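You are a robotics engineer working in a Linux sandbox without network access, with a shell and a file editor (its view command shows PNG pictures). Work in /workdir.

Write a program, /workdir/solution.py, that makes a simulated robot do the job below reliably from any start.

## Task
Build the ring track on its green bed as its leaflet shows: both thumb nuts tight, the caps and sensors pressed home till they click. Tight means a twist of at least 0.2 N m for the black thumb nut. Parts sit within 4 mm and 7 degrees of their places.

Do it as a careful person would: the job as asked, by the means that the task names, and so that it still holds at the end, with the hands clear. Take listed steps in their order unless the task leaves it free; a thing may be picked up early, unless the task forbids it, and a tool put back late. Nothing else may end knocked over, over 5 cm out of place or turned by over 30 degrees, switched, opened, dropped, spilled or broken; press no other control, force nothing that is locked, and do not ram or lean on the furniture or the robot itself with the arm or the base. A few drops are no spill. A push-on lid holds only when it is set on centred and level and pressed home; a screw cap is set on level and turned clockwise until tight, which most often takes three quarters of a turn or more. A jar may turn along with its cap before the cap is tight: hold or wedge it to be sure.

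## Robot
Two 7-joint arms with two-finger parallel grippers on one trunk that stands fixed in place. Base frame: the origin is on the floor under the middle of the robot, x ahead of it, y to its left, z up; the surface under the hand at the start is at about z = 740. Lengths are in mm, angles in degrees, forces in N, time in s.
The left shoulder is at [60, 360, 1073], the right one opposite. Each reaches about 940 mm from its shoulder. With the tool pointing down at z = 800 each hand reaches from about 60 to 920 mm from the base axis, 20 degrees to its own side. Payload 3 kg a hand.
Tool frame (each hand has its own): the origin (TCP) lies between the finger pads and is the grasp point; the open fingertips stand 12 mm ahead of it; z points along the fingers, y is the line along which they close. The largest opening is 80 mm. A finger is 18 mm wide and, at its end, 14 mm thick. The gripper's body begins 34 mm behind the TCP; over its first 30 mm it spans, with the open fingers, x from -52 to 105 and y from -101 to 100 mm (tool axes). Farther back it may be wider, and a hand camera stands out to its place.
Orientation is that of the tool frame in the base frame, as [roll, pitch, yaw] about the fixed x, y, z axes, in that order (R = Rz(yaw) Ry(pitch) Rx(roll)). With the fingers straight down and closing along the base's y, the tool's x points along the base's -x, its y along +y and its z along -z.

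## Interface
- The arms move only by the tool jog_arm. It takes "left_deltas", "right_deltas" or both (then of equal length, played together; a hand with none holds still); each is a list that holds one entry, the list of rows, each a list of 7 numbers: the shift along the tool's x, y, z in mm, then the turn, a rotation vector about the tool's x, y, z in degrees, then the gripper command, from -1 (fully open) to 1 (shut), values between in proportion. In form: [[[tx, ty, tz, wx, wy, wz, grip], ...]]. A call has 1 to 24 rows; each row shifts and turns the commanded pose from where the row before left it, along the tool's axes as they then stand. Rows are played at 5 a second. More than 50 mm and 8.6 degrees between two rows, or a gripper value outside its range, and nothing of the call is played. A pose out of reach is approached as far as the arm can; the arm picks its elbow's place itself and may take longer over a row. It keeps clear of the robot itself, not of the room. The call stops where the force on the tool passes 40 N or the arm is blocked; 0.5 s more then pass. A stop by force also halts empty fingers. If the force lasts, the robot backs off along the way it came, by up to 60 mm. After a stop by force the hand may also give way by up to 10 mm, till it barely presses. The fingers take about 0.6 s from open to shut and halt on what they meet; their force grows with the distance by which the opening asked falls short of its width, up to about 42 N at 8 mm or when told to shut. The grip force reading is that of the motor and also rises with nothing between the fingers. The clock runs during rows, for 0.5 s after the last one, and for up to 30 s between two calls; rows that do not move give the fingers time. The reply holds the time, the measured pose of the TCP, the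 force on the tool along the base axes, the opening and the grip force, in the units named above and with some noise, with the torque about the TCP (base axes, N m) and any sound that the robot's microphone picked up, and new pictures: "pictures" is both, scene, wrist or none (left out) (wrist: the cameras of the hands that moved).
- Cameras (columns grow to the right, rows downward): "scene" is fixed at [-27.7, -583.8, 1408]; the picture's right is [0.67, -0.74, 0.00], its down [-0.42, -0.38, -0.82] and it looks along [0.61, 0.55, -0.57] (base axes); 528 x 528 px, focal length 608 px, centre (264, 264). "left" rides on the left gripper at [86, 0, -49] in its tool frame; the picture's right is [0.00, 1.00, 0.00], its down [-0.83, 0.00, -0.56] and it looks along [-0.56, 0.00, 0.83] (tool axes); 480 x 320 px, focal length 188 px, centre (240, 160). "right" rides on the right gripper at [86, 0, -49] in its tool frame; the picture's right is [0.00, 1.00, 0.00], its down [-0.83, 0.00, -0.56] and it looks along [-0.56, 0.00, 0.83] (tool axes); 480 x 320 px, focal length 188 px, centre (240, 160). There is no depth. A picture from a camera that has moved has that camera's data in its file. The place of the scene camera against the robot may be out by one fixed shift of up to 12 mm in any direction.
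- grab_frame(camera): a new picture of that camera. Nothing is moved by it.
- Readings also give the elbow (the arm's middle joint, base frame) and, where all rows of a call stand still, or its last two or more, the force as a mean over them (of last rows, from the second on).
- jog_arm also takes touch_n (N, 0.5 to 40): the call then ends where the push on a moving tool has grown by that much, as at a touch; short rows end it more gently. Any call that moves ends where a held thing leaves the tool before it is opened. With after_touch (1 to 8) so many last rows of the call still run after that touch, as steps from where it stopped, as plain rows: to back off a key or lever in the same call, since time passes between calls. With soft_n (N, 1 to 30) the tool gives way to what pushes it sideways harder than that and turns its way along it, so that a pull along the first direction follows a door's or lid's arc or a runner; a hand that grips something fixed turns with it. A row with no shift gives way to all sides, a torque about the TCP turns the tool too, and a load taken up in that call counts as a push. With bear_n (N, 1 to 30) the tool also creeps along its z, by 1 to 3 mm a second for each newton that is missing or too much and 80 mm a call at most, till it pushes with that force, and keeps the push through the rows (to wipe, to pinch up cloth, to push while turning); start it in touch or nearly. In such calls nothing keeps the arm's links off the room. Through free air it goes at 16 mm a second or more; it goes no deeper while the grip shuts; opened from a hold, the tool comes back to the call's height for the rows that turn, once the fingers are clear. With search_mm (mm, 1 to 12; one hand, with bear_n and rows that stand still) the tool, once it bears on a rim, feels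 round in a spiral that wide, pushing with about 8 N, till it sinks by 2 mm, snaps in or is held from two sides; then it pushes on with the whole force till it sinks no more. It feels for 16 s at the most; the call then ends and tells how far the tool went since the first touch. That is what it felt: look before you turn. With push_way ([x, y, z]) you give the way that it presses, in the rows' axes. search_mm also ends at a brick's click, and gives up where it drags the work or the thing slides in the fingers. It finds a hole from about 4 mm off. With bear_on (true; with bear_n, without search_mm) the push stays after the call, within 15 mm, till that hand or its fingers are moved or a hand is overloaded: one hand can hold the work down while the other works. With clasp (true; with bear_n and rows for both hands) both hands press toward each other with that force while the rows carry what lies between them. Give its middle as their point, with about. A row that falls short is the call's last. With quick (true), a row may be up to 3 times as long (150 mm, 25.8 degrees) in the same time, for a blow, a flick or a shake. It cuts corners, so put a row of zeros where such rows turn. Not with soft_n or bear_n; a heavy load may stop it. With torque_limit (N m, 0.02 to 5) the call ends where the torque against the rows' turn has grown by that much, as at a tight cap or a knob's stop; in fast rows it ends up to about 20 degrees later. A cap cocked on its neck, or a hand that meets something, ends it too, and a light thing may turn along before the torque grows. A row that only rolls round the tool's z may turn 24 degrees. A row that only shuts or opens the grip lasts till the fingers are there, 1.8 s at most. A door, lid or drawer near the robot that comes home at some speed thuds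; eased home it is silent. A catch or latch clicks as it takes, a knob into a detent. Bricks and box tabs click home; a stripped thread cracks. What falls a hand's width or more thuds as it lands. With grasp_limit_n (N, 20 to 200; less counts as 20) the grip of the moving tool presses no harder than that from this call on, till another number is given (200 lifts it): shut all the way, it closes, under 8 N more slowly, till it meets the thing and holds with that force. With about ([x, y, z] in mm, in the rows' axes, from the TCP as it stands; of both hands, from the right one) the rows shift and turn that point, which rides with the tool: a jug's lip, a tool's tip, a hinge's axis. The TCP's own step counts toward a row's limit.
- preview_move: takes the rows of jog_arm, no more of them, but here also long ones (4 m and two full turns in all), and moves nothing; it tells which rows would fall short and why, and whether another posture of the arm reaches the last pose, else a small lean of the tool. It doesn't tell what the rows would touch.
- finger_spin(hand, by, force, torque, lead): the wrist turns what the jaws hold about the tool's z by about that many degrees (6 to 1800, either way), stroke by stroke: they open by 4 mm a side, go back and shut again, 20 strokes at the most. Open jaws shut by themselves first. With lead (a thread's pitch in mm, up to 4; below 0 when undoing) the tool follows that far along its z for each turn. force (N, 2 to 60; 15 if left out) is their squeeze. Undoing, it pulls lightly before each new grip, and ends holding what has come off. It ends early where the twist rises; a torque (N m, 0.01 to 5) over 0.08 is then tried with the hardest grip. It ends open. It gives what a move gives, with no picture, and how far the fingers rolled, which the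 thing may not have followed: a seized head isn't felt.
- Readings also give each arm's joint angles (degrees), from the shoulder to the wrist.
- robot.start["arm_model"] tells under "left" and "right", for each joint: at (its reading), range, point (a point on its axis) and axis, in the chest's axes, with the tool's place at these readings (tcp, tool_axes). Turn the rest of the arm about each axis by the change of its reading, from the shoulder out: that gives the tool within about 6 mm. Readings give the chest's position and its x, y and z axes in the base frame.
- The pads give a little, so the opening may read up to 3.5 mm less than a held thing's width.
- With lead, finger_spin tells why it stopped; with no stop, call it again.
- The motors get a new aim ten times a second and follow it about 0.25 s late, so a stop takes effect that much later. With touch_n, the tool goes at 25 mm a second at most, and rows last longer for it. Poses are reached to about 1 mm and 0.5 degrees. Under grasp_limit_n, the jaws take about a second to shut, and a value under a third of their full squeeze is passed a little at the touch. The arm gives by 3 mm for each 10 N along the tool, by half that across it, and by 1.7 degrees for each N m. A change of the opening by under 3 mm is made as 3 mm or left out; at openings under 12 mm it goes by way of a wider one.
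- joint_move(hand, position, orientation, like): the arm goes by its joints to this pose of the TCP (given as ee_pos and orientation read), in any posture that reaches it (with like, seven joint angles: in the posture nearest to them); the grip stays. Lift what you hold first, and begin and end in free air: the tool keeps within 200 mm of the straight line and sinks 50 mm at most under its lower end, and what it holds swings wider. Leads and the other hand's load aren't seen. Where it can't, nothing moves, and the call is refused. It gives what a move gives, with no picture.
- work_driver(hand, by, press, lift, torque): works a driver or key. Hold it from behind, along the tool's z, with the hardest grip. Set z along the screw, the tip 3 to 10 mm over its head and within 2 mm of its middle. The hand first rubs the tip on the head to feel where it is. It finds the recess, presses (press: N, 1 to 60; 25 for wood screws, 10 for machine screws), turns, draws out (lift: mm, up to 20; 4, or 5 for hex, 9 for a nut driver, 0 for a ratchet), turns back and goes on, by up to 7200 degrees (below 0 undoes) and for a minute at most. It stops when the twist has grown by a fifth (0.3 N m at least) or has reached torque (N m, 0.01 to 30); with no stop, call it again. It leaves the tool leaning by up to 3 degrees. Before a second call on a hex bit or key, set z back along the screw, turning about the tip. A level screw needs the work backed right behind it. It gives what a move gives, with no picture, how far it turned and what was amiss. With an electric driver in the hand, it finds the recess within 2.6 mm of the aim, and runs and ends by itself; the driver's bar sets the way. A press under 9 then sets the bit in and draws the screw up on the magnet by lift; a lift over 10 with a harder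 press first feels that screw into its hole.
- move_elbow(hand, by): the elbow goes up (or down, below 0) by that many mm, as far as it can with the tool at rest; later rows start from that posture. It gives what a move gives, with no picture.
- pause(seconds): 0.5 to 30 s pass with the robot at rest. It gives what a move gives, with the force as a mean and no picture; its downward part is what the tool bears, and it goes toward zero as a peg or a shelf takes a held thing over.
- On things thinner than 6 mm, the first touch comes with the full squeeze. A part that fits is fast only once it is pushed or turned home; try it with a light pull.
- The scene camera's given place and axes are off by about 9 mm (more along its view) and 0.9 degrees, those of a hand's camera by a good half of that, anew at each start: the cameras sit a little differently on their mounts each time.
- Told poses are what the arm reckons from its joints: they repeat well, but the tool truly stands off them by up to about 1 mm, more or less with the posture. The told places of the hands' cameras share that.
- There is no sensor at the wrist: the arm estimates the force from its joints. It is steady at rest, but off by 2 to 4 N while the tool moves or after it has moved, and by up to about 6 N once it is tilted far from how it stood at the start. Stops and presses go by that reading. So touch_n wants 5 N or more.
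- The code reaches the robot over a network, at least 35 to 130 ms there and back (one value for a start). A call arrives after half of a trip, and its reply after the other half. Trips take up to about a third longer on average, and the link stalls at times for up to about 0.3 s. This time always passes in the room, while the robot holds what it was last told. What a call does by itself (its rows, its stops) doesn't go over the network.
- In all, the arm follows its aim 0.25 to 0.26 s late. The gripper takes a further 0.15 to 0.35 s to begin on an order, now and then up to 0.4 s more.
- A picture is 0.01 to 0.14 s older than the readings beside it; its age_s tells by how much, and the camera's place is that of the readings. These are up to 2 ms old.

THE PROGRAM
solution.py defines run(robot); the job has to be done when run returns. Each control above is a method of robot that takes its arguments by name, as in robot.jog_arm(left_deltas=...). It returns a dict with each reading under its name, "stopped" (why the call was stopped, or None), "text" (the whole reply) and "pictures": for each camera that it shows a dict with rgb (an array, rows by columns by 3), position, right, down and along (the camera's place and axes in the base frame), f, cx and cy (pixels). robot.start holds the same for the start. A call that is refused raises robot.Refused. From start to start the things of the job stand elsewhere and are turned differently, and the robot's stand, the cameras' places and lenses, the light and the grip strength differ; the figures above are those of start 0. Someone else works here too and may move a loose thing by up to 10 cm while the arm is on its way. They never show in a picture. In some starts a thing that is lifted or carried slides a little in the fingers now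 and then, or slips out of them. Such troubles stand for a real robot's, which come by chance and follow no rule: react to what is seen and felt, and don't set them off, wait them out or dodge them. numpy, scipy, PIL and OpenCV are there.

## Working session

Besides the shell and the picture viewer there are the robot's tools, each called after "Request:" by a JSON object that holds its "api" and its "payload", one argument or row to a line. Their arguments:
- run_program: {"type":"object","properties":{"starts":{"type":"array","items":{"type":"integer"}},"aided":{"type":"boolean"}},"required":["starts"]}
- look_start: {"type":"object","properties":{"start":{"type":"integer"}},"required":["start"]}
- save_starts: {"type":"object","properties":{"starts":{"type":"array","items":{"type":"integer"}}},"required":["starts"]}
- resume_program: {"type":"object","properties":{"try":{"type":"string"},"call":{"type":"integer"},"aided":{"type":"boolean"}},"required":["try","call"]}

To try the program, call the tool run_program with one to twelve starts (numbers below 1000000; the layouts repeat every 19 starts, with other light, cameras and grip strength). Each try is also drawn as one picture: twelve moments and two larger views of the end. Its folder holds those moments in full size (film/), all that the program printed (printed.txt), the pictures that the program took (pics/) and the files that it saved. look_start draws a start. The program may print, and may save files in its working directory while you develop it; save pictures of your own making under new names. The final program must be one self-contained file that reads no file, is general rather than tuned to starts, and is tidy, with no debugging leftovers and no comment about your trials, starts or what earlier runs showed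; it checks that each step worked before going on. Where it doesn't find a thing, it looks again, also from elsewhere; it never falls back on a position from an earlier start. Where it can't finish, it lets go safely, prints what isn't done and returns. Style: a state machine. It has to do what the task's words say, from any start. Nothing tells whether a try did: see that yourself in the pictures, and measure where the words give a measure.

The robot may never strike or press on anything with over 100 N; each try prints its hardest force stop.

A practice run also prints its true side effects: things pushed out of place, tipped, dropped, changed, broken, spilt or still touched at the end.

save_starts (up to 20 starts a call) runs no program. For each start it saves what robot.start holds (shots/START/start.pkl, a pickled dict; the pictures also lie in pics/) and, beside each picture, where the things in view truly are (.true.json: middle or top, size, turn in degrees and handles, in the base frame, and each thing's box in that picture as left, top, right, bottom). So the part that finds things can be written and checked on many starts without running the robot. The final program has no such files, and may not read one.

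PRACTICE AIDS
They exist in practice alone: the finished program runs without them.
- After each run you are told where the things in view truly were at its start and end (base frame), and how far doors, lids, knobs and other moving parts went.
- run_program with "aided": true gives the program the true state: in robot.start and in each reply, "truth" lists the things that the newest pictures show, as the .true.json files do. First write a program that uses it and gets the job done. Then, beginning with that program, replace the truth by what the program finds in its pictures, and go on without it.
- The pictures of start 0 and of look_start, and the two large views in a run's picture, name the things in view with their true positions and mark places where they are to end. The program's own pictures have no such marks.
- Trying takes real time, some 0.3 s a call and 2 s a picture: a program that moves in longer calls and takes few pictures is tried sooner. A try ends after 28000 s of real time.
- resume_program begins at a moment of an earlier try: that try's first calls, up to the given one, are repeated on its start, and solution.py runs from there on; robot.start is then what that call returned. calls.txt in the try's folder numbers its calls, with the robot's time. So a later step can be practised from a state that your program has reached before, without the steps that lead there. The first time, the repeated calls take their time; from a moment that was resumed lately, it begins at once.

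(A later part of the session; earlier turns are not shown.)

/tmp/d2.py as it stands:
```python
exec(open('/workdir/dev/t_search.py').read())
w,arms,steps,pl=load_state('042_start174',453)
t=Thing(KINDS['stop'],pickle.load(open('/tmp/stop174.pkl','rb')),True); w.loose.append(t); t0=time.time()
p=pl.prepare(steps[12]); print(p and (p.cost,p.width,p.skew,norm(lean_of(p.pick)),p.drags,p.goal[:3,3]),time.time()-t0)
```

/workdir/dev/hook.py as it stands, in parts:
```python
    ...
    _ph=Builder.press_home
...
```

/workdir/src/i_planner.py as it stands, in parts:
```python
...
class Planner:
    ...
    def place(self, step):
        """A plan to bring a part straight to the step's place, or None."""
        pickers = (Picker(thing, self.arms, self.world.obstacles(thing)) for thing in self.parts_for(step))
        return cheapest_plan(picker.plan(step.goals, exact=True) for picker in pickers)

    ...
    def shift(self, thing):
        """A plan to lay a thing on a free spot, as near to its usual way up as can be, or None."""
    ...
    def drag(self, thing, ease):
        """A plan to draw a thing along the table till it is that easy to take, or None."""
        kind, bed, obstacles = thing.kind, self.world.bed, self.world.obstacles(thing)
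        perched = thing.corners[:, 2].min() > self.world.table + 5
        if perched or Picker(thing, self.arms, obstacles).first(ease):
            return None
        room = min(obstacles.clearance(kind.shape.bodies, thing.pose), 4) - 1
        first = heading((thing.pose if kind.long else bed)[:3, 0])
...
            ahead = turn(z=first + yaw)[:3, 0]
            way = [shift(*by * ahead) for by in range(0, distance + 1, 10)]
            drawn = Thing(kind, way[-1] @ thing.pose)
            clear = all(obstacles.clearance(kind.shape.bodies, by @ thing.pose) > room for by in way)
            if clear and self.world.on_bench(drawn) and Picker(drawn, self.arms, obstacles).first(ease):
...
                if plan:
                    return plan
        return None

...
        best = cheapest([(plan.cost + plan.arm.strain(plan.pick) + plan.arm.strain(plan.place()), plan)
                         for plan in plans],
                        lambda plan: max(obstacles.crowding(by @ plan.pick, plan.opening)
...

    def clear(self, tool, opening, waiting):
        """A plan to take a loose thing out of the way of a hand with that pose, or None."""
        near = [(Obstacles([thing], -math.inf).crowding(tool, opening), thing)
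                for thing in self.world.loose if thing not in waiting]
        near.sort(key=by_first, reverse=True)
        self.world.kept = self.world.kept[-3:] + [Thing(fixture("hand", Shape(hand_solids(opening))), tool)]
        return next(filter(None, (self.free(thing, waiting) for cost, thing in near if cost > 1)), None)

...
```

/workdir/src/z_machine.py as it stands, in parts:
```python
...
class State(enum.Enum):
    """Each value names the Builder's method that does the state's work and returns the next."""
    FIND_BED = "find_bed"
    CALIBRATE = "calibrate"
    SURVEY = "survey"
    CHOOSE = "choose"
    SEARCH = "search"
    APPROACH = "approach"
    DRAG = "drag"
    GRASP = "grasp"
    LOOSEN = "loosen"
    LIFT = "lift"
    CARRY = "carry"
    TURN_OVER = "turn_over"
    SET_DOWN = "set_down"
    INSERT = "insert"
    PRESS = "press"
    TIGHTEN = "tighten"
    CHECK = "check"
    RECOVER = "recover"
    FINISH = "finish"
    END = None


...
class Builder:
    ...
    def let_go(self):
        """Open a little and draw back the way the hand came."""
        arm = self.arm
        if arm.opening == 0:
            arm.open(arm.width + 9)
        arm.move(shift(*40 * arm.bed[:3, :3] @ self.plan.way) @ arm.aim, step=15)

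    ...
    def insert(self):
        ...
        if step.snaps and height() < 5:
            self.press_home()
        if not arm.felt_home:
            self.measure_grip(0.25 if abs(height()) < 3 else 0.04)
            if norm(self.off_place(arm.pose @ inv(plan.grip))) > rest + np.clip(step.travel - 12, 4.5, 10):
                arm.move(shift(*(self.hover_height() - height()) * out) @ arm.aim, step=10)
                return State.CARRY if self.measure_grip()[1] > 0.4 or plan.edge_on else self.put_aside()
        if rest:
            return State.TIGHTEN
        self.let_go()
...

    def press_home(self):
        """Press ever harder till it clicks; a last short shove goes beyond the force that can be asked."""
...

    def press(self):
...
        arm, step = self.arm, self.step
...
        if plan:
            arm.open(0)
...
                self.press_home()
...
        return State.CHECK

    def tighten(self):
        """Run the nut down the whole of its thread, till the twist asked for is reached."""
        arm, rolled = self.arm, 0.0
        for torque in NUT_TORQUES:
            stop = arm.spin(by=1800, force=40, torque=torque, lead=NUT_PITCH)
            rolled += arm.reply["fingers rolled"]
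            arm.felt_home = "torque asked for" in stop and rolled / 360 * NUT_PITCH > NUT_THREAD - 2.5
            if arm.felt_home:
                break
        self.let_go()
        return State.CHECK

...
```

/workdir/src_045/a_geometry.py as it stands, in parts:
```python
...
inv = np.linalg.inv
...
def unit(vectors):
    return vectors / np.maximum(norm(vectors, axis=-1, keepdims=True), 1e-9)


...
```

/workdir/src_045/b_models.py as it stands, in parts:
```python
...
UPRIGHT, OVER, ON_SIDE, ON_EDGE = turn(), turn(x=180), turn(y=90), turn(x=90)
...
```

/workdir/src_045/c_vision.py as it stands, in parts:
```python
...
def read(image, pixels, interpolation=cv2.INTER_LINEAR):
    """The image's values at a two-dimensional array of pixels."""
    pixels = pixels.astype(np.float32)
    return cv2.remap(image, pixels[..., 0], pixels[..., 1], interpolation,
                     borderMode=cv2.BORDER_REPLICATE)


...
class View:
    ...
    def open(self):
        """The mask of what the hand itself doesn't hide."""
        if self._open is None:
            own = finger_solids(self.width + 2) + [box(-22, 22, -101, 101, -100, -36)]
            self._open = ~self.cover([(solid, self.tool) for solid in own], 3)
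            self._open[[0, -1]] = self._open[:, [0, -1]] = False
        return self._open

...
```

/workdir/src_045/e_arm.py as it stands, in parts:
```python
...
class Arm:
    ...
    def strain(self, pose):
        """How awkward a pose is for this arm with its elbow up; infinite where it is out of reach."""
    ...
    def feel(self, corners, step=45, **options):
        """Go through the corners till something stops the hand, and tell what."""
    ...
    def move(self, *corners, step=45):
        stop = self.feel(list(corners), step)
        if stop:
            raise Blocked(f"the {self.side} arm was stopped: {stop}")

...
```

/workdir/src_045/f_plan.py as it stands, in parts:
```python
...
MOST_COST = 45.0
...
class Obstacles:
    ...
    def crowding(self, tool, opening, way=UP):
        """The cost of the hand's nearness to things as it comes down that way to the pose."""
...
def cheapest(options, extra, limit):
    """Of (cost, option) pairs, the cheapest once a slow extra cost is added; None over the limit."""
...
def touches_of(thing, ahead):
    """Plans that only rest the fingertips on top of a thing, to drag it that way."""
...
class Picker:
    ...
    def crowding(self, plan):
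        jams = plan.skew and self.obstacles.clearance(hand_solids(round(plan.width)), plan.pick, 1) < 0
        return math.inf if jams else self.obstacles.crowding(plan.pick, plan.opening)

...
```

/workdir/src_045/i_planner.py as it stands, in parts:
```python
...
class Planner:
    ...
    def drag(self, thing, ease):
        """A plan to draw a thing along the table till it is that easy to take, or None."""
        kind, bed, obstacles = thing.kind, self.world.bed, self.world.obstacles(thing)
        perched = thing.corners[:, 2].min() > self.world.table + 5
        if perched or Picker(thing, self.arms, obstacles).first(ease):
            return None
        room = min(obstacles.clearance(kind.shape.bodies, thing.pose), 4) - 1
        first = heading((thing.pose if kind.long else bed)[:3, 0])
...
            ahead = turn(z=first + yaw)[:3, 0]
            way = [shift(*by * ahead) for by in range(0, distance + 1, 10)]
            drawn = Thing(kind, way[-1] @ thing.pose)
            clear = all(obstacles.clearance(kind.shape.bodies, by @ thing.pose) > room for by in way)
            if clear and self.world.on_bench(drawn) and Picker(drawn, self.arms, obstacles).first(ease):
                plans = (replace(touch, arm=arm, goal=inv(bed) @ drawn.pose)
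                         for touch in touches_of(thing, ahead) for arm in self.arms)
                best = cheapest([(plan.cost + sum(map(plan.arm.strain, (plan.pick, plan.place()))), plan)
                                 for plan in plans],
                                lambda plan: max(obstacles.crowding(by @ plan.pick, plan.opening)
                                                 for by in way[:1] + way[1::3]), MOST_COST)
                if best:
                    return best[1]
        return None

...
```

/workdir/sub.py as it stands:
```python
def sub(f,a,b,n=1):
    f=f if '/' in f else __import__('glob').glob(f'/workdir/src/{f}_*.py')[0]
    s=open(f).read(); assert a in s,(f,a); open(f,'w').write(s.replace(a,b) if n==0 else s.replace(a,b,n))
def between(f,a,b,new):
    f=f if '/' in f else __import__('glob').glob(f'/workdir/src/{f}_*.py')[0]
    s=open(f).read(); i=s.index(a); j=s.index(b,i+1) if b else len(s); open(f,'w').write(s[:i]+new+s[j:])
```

```bash
cd /workdir && cat > /tmp/e.py <<'E'
from sub import *
sub('z','''    INSERT = "insert"
''','''    INSERT = "insert"
    PRESS = "press"
''')
sub('z','''            return State.TIGHTEN
        self.let_go()
        return State.CHECK
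''','''            return State.TIGHTEN
        self.let_go()
        return State.PRESS if step.snaps and not arm.felt_home else State.CHECK
''')
sub('z','''    def tighten(self):
''','''    def press(self):
        """Press on top of a part with the shut fingertips: it may slide in a grip before it clicks."""
        arm, step = self.arm, self.step
        self.plan.thing.pose = arm.bed @ step.place
        plan = self.planner.touch(self.plan.thing, [arm], [UPRIGHT])
        if plan:
            arm.open(0)
            arm.move(shift(z=30) @ plan.pick, step=15)
            if arm.feel([shift(z=12) @ plan.pick, shift(z=-4) @ plan.pick], 2, touch_n=6):
                self.press_home()
            arm.move(shift(z=20) @ plan.pick, step=15)
        return State.CHECK

    def tighten(self):
''')
between('i','''                plans = (replace(touch, arm=arm''','''    def clear(self''','''                plan = self.touch(thing, self.arms, way)
                if plan:
                    return plan
        return None

    def touch(self, thing, arms, way):
        """A plan to rest the fingertips on a thing and go through these shifts with it, or None."""
        obstacles, goal = self.world.obstacles(thing), inv(self.world.bed) @ way[-1] @ thing.pose
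        plans = (replace(plan, arm=arm, goal=goal)
                 for plan in touches_of(thing, unit(way[-1][:3, 3])) for arm in arms)
        best = cheapest([(plan.cost + plan.arm.strain(plan.pick) + plan.arm.strain(plan.place()), plan)
                         for plan in plans],
                        lambda plan: max(obstacles.crowding(by @ plan.pick, plan.opening)
                                         for by in way[::3] + way[-1:]), MOST_COST)
        return best and best[1]

''')
E
PYTHONPATH=. python /tmp/e.py; cat sub.py; sed -n '/def drag/,/def clear/p' src/i_planner.py
python - <<'E'
s=open('/workdir/dev/hook.py').read()
a=s.index("    Builder.press_home=lambda")
s=s[:a]+"    import sys as _sys\n    Builder.press_home=lambda s: None if _CFG.get('nopress') and _sys._getframe(1).f_code.co_name=='insert' and s.tries[s.step,f'fit the {s.step.name}']<2 else _ph(s)\n"
open('/workdir/dev/hook.py','w').write(s)
E
./bd nopress=1 tilt=1; python /tmp/d2.py
```

```text
def sub(f,a,b,n=1):
    f=f if '/' in f else __import__('glob').glob(f'/workdir/src/{f}_*.py')[0]
    s=open(f).read(); assert a in s,(f,a); open(f,'w').write(s.replace(a,b) if n==0 else s.replace(a,b,n))
def between(f,a,b,new):
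    f=f if '/' in f else __import__('glob').glob(f'/workdir/src/{f}_*.py')[0]
    s=open(f).read(); i=s.index(a); j=s.index(b,i+1) if b else len(s); open(f,'w').write(s[:i]+new+s[j:])
    def drag(self, thing, ease):
        """A plan to draw a thing along the table till it is that easy to take, or None."""
        kind, bed, obstacles = thing.kind, self.world.bed, self.world.obstacles(thing)
        perched = thing.corners[:, 2].min() > self.world.table + 5
        if perched or Picker(thing, self.arms, obstacles).first(ease):
            return None
        room = min(obstacles.clearance(kind.shape.bodies, thing.pose), 4) - 1
        first = heading((thing.pose if kind.long else bed)[:3, 0])
        for distance, yaw in itertools.product((40, 70, 100, 150), range(0, 360, 180 if kind.long else 45)):
            ahead = turn(z=first + yaw)[:3, 0]
            way = [shift(*by * ahead) for by in range(0, distance + 1, 10)]
            drawn = Thing(kind, way[-1] @ thing.pose)
            clear = all(obstacles.clearance(kind.shape.bodies, by @ thing.pose) > room for by in way)
            if clear and self.world.on_bench(drawn) and Picker(drawn, self.arms, obstacles).first(ease):
                plan = self.touch(thing, self.arms, way)
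                if plan:
                    return plan
        return None

    def touch(self, thing, arms, way):
        """A plan to rest the fingertips on a thing and go through these shifts with it, or None."""
        obstacles, goal = self.world.obstacles(thing), inv(self.world.bed) @ way[-1] @ thing.pose
        plans = (replace(plan, arm=arm, goal=goal)
                 for plan in touches_of(thing, unit(way[-1][:3, 3])) for arm in arms)
        best = cheapest([(plan.cost + plan.arm.strain(plan.pick) + plan.arm.strain(plan.place()), plan)
                         for plan in plans],
                        lambda plan: max(obstacles.crowding(by @ plan.pick, plan.opening)
                                         for by in way[::3] + way[-1:]), MOST_COST)

    def clear(self, tool, opening, waiting):
2377 lines
(np.float64(5.571572412738698), 6, 0, np.float64(41.999999999999986), True, array([ 145.67, -136.93,   11.02])) 6.584734678268433
```

```bash
cd /workdir && cat > /tmp/e.py <<'E'
from sub import *
sub('z','''            arm.open(0)
            arm.move(shift(z=30) @ plan.pick, step=15)
''','''            arm.move(shift(z=30) @ plan.pick, step=15)
            arm.open(0)
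''')
E
PYTHONPATH=. python /tmp/e.py; ./bd nopress=1 tilt=1
```

```text
2377 lines
```

Request:
{"api": "run_program", "payload": {
  "starts": [182,188],
  "aided": true
}}

```text
start 182: the program ran to its end; ended at 1161 s after 538 calls; force stops 3, the hardest at 93 N; side effects: none; picture: runs/047_start182/film.png
truly, at the start (base frame, mm): leaf spring middle [474.0, -36.0, 780.0], turned -90.0 degrees; leaf spring middle [522.0, -40.0, 780.0], turned -90.0 degrees; magnet coil middle [678.0, -108.0, 760.0], turned 174.0 degrees; balance weight middle [407.0, 95.0, 749.0], turned -143.0 degrees; balance weight middle [658.0, 79.0, 749.0], turned 180.0 degrees; track carrier middle [429.0, 275.0, 768.0], turned 178.0 degrees; ring chute middle [544.0, 383.0, 750.0], turned 0.0 degrees; cover rail middle [569.0, 446.0, 744.0], turned -1.0 degrees; end stop middle [376.0, 7.0, 747.0], turned -126.0 degrees; weight cap middle [611.0, -106.0, 746.0], turned -27.0 degrees; weight cap middle [431.0, -141.0, 746.0], turned -37.0 degrees; black thumb nut middle [494.0, 8.0, 749.0], turned 85.0 degrees; black thumb nut middle [356.0, -154.0, 749.0], turned -80.0 degrees; ring sensor middle [549.0, -239.0, 748.0], turned -127.0 degrees; ring sensor middle [683.0, -13.0, 748.0], turned 102.0 degrees; wire former middle [584.0, -326.0, 751.0], turned -90.0 degrees
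truly, at the end (base frame, mm): leaf spring middle [544.0, 87.0, 797.0], turned -90.0 degrees; leaf spring middle [544.0, 193.0, 797.0], turned -90.0 degrees; magnet coil middle [544.0, 140.0, 780.0], turned -90.0 degrees; balance weight middle [544.0, 234.0, 769.0], turned -53.0 degrees; balance weight middle [544.0, 46.0, 769.0], turned 123.0 degrees; track carrier middle [545.0, 131.0, 843.0], turned -90.0 degrees; ring chute middle [545.0, 129.0, 854.0], turned -90.0 degrees; cover rail middle [545.0, 139.0, 858.0], turned -90.0 degrees; end stop middle [545.0, 32.0, 860.0], turned -90.0 degrees; weight cap middle [544.0, 46.0, 786.0], turned 18.0 degrees; weight cap middle [544.0, 234.0, 786.0], turned -51.0 degrees; black thumb nut middle [555.0, 95.0, 871.0], turned -168.0 degrees; black thumb nut middle [555.0, 167.0, 871.0], turned -43.0 degrees; ring sensor middle [537.0, 217.0, 871.0], turned 63.0 degrees; ring sensor middle [537.0, 60.0, 871.0], turned -79.0 degrees; thrust washer middle [409.0, -414.0, 744.0], turned -90.0 degrees
approach: the right arm was stopped: stopped in row 2 (right hand): the force on the tool passed its limit at 
approach: the left arm was stopped: stopped in row 3 (left hand): the force on the tool passed its limit at 93
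The ring track is built.

start 188: the program ran to its end; ended at 1156 s after 514 calls; force stops 0; side effects: none; picture: runs/047_start188/film.png
truly, at the start (base frame, mm): leaf spring middle [574.0, -186.0, 780.0], turned -90.0 degrees; leaf spring middle [622.0, -190.0, 780.0], turned -90.0 degrees; magnet coil middle [488.0, -20.0, 760.0], turned -137.0 degrees; balance weight middle [746.0, -59.0, 749.0], turned 112.0 degrees; balance weight middle [754.0, -179.0, 749.0], turned 0.0 degrees; track carrier middle [635.0, 152.0, 768.0], turned -15.0 degrees; ring chute middle [665.0, 237.0, 750.0], turned -4.0 degrees; cover rail middle [634.0, 311.0, 744.0], turned 2.0 degrees; end stop middle [782.0, -422.0, 747.0], turned -86.0 degrees; weight cap middle [470.0, -236.0, 746.0], turned 146.0 degrees; weight cap middle [527.0, -156.0, 746.0], turned 164.0 degrees; black thumb nut middle [751.0, 70.0, 749.0], turned 161.0 degrees; black thumb nut middle [513.0, -290.0, 749.0], turned -144.0 degrees; ring sensor middle [606.0, -327.0, 748.0], turned 115.0 degrees; ring sensor middle [629.0, -288.0, 748.0], turned -117.0 degrees; roller cap middle [579.0, -417.0, 746.0], turned -90.0 degrees
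truly, at the end (base frame, mm): leaf spring middle [644.0, -63.0, 797.0], turned -90.0 degrees; leaf spring middle [644.0, 43.0, 797.0], turned -90.0 degrees; magnet coil middle [644.0, -10.0, 780.0], turned -90.0 degrees; balance weight middle [644.0, -104.0, 769.0], turned -115.0 degrees; balance weight middle [644.0, 84.0, 769.0], turned 60.0 degrees; track carrier middle [644.0, -18.0, 843.0], turned -90.0 degrees; ring chute middle [645.0, -21.0, 854.0], turned -90.0 degrees; cover rail middle [644.0, -11.0, 858.0], turned -90.0 degrees; end stop middle [644.0, -118.0, 861.0], turned 90.0 degrees; weight cap middle [644.0, -104.0, 786.0], turned -153.0 degrees; weight cap middle [644.0, 84.0, 786.0], turned 134.0 degrees; black thumb nut middle [655.0, -54.0, 871.0], turned -35.0 degrees; black thumb nut middle [654.0, 18.0, 871.0], turned -131.0 degrees; ring sensor middle [636.0, -90.0, 871.0], turned -75.0 degrees; ring sensor middle [636.0, 67.0, 871.0], turned 151.0 degrees; ring track leaflet middle [906.0, -10.0, 873.0], turned -90.0 degrees
The ring track is built.
```

```bash
cd /workdir && python dev/brief.py 047 | cut -c1-900; for s in 182 188; do awk '/STATE press/,/STATE check/' runs/047_start$s/log.txt | cut -c1-200; done
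```

```text
047_start182 press left cap call 200 | press right cap call 231 | approach: the right arm was stopped: stopped in row 2 (right hand): the force on the tool pass @approach carrier call 244 | nut [132 -51 9] ASIDE to [20 -150] left cost 9.5 | approach: the left arm was stopped: stopped in row 3 (left hand): the force on the tool passed @approach right nut call 339 | nut [132 -51 9] ASIDE to [20 -150] left cost 8.5 | found nut[20 -149 9] tilt0 | press left sensor call 434 | check->search left sensor call 448 | found sensor[-77 -7 130] tilt0 | insert left sensor call 466 | sensor [153 138 8] ASIDE to [281.8 24.3] left cost 12.7 | found sensor[287 7 8] tilt90 | press right sensor call 527 | spins 1130 900 111! 1140 900 94! 

047_start188 press left cap call 193 | press right cap call 224 | nut [-80 107 9] ASIDE to [0 -160] left cost 5.0 | found nut[0 -159 9] tilt0 | press left sensor call 434 | press right sensor call 465 | check->search right sensor call 479 | found sensor[80 -8 130] tilt0 | insert right sensor call 499 | spins 1000 900 235! 1130 900 132! 

STATE press left cap call 200
   #201 jog l t334 [544.1 233.6 831.3] F [ 1.4 -0.3 -0.1] w 26.1
   #202 jog l t336 [543.8 233.7 831.7] F [1.4 0.8 0.2] w 0.0
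   #203 jog l t340 [544.  233.9 805.1] F [2.1 1.2 1.5] w 0.0 touch_n=6 stopped in row 17 (left hand): TOUCH
   #204 jog l t342 [544.1 233.8 804.7] F [-2.4  2.3 13.9] w 0.0 bear_n=15
   TILT []
   #206 jog l t345 [543.7 233.9 803.8] F [-6.7  2.9 24. ] w 0.0 bear_n=23 heard: snap
   TILT []
   #208 jog l t346 [543.4 233.8 815.5] F [ 1.8  0.1 -0.3] w 0.0
STATE check left cap call 208
STATE press right cap call 231
   #232 jog r t381 [543.6  45.4 834.5] F [ 0.5  1.8 -0.7] w 26.1
   #233 jog r t382 [543.9  45.7 834.6] F [ 0.5  1.7 -0.7] w 0.0
   #234 jog r t387 [543.8  45.7 805.3] F [1.5 0.3 0.4] w 0.0 touch_n=6 stopped in row 18 (right hand): TOUCH
   #235 jog r t389 [543.9  45.8 804.9] F [-3.7 -4.4 15.1] w 0.0 bear_n=15
   TILT []
   #237 jog r t391 [543.6  46.  803.8] F [-6.4 -6.6 22.6] w 0.0 bear_n=23 heard: snap
   TILT []
   #239 jog r t392 [543.4  46.  813.3] F [ 2.3  0.9 -1.7] w 0.0
STATE check right cap call 239
STATE press left sensor call 434
   #435 jog l t998 [535.5 217.5 929.9] F [ 1.  -0.9 -0.9] w 23.8 stops so far: 3, the hardest at 93 N
   #436 jog l t1000 [535.5 217.5 929.9] F [ 1.  -0.9 -0.9] w 0.0 stops so far: 3, the hardest at 93 N
   #437 jog l t1004 [535.7 218.1 900.6] F [ 0.3 -0.3  1.4] w 0.0 touch_n=6 stops so far: 3, the hardest at 93 N stopped in row 18 (left hand): TOUCH
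   #438 jog l t1006 [536.8 215.3 900. ] F [-2.2  4.4 15.1] w 0.0 bear_n=15 stops so far: 3, the hardest at 93 N
   TILT [('r rail', [544.0, 139.0, 858.0], 0), ('sensor', [537.0, 216.0, 872.0], 6)]
   #440 jog l t1009 [537.3 214.9 900.1] F [-3.2  7.5 21.9] w 0.0 bear_n=23 stops so far: 3, the hardest at 93 N
   TILT [('r rail', [545.0, 139.0, 858.0], 0), ('sensor', [537.0, 216.0, 872.0], 7)]
   #442 jog l t1011 [538.3 214.4 900.1] F [-5.4 10.1 28.7] w 0.0 bear_n=30 stops so far: 3, the hardest at 93 N
   TILT [('r rail', [545.0, 139.0, 858.0], 0), ('sensor', [538.0, 216.0, 872.0], 7)]
   #444 jog l t1013 [538.4 214.1 900.1] F [-5.1 11.5 30.6] w 0.0 stops so far: 3, the hardest at 93 N
   #445 jog l t1014 [533.2 214.4 907. ] F [ 1.3 -0.8  0.1] w 0.0 stops so far: 3, the hardest at 93 N
STATE check left sensor call 445
STATE press right sensor call 527
   #528 jog l t1147 [536.5  61.5 929.5] F [ 0.4  0.  -0.8] w 23.8 stops so far: 3, the hardest at 93 N
   #529 jog l t1148 [536.4  61.4 929.5] F [ 0.4  0.  -0.9] w 0.0 stops so far: 3, the hardest at 93 N
   #530 jog l t1152 [536.5  61.6 900.4] F [ 1.3 -0.4  1.5] w 0.0 touch_n=6 stops so far: 3, the hardest at 93 N stopped in row 17 (left hand): TOUCH
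   #531 jog l t1155 [536.5  61.4 899. ] F [-2.1 -3.3 14.8] w 0.0 bear_n=15 heard: snap stops so far: 3, the hardest at 93 N
   TILT [('r rail', [545.0, 139.0, 858.0], 0), ('sensor', [537.0, 217.0, 871.0], 0), ('sensor', [538.0, 60.0, 871.0], 0)]
   #533 jog l t1156 [535.7  64.1 912.9] F [ 1.2 -0.1 -0.4] w 0.0 stops so far: 3, the hardest at 93 N
STATE check right sensor call 533
STATE press left cap call 193
   #194 jog l t317 [644.1  83.5 834. ] F [-0.2 -0.1 -0.5] w 26.1
   #195 jog l t318 [644.   83.8 833.8] F [ 0.  -0.2 -0.2] w 0.0
   #196 jog l t322 [644.6  83.8 805.9] F [0.8 0.3 0.6] w 0.0 touch_n=6 stopped in row 18 (left hand): TOUCH
   #197 jog l t325 [644.7  83.9 805.5] F [-3.8  2.1 15.3] w 0.0 bear_n=15
   TILT []
   #199 jog l t327 [644.6  83.8 804.6] F [-8.7  5.  22.8] w 0.0 bear_n=23 heard: snap
   TILT []
   #201 jog l t328 [643.6  84.2 812.7] F [ 0.3 -1.1 -1.6] w 0.0
STATE check left cap call 201
STATE press right cap call 224
   #225 jog r t364 [ 644.7 -103.3  833.3] F [0.1 1.8 0.6] w 26.1
   #226 jog r t366 [ 644.7 -103.3  833.3] F [0.2 1.8 0.6] w 0.0
   #227 jog r t370 [ 645.2 -103.1  805.6] F [0.4 0.4 0. ] w 0.0 touch_n=6 stopped in row 17 (right hand): TOUCH
   #228 jog r t372 [ 645.1 -103.6  804. ] F [-4.3 -4.7 16.4] w 0.0 bear_n=15 heard: snap
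   TILT []
   #230 jog r t373 [ 643.6 -102.9  816.4] F [-0.3 -0.1 -0.4] w 0.0
STATE check right cap call 230
STATE press left sensor call 434
   #435 jog r t1031 [635.5  68.3 928.6] F [ 0.  -0.9  0.3] w 23.8
   #436 jog r t1032 [635.5  68.4 928.6] F [ 0.1 -0.7  0.4] w 0.0
   #437 jog r t1037 [636.3  68.1 900.8] F [0.8 0.6 0.5] w 0.0 touch_n=6 stopped in row 18 (right hand): TOUCH
   #438 jog r t1039 [636.2  67.2 899.3] F [-1.2  5.  15.2] w 0.0 bear_n=15 heard: snap
   TILT [('r rail', [644.0, -11.0, 858.0], 0), ('sensor', [637.0, 67.0, 871.0], 1)]
   #440 jog r t1040 [635.2  65.1 912. ] F [-0.1  0.1 -1.1] w 0.0
STATE check left sensor call 440
STATE press right sensor call 465
   #466 jog r t1084 [636.  -87.9 927.8] F [ 0.6  0.6 -0.3] w 23.8
   #467 jog r t1085 [636.  -88.  927.8] F [ 0.7  0.5 -0.4] w 0.0
   #468 jog r t1089 [636.4 -87.7 900.9] F [0.  0.6 1.7] w 0.0 touch_n=6 stopped in row 17 (right hand): TOUCH
   #469 jog r t1091 [637.4 -85.9 900.2] F [-2.9 -2.2 15.6] w 0.0 bear_n=15
   TILT [('r rail', [644.0, -11.0, 858.0], 0), ('sensor', [637.0, -89.0, 872.0], 5), ('sensor', [637.0, 67.0, 871.0], 0)]
   #471 jog r t1094 [637.9 -85.  900.6] F [-3.6 -5.  22.4] w 0.0 bear_n=23
   TILT [('r rail', [644.0, -10.0, 858.0], 0), ('sensor', [637.0, -88.0, 872.0], 6), ('sensor', [637.0, 68.0, 871.0], 0)]
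   #473 jog r t1096 [638.1 -84.2 900.5] F [-4.8 -6.1 29.9] w 0.0 bear_n=30
   TILT [('r rail', [644.0, -10.0, 858.0], 0), ('sensor', [637.0, -87.0, 872.0], 5), ('sensor', [637.0, 69.0, 871.0], 0)]
   #475 jog r t1098 [638.5 -83.8 900.6] F [-6.6 -8.8 33. ] w 0.0
   #476 jog r t1099 [634.4 -86.7 904.1] F [-1.3  0.7 -0.1] w 0.0
STATE check right sensor call 476
```

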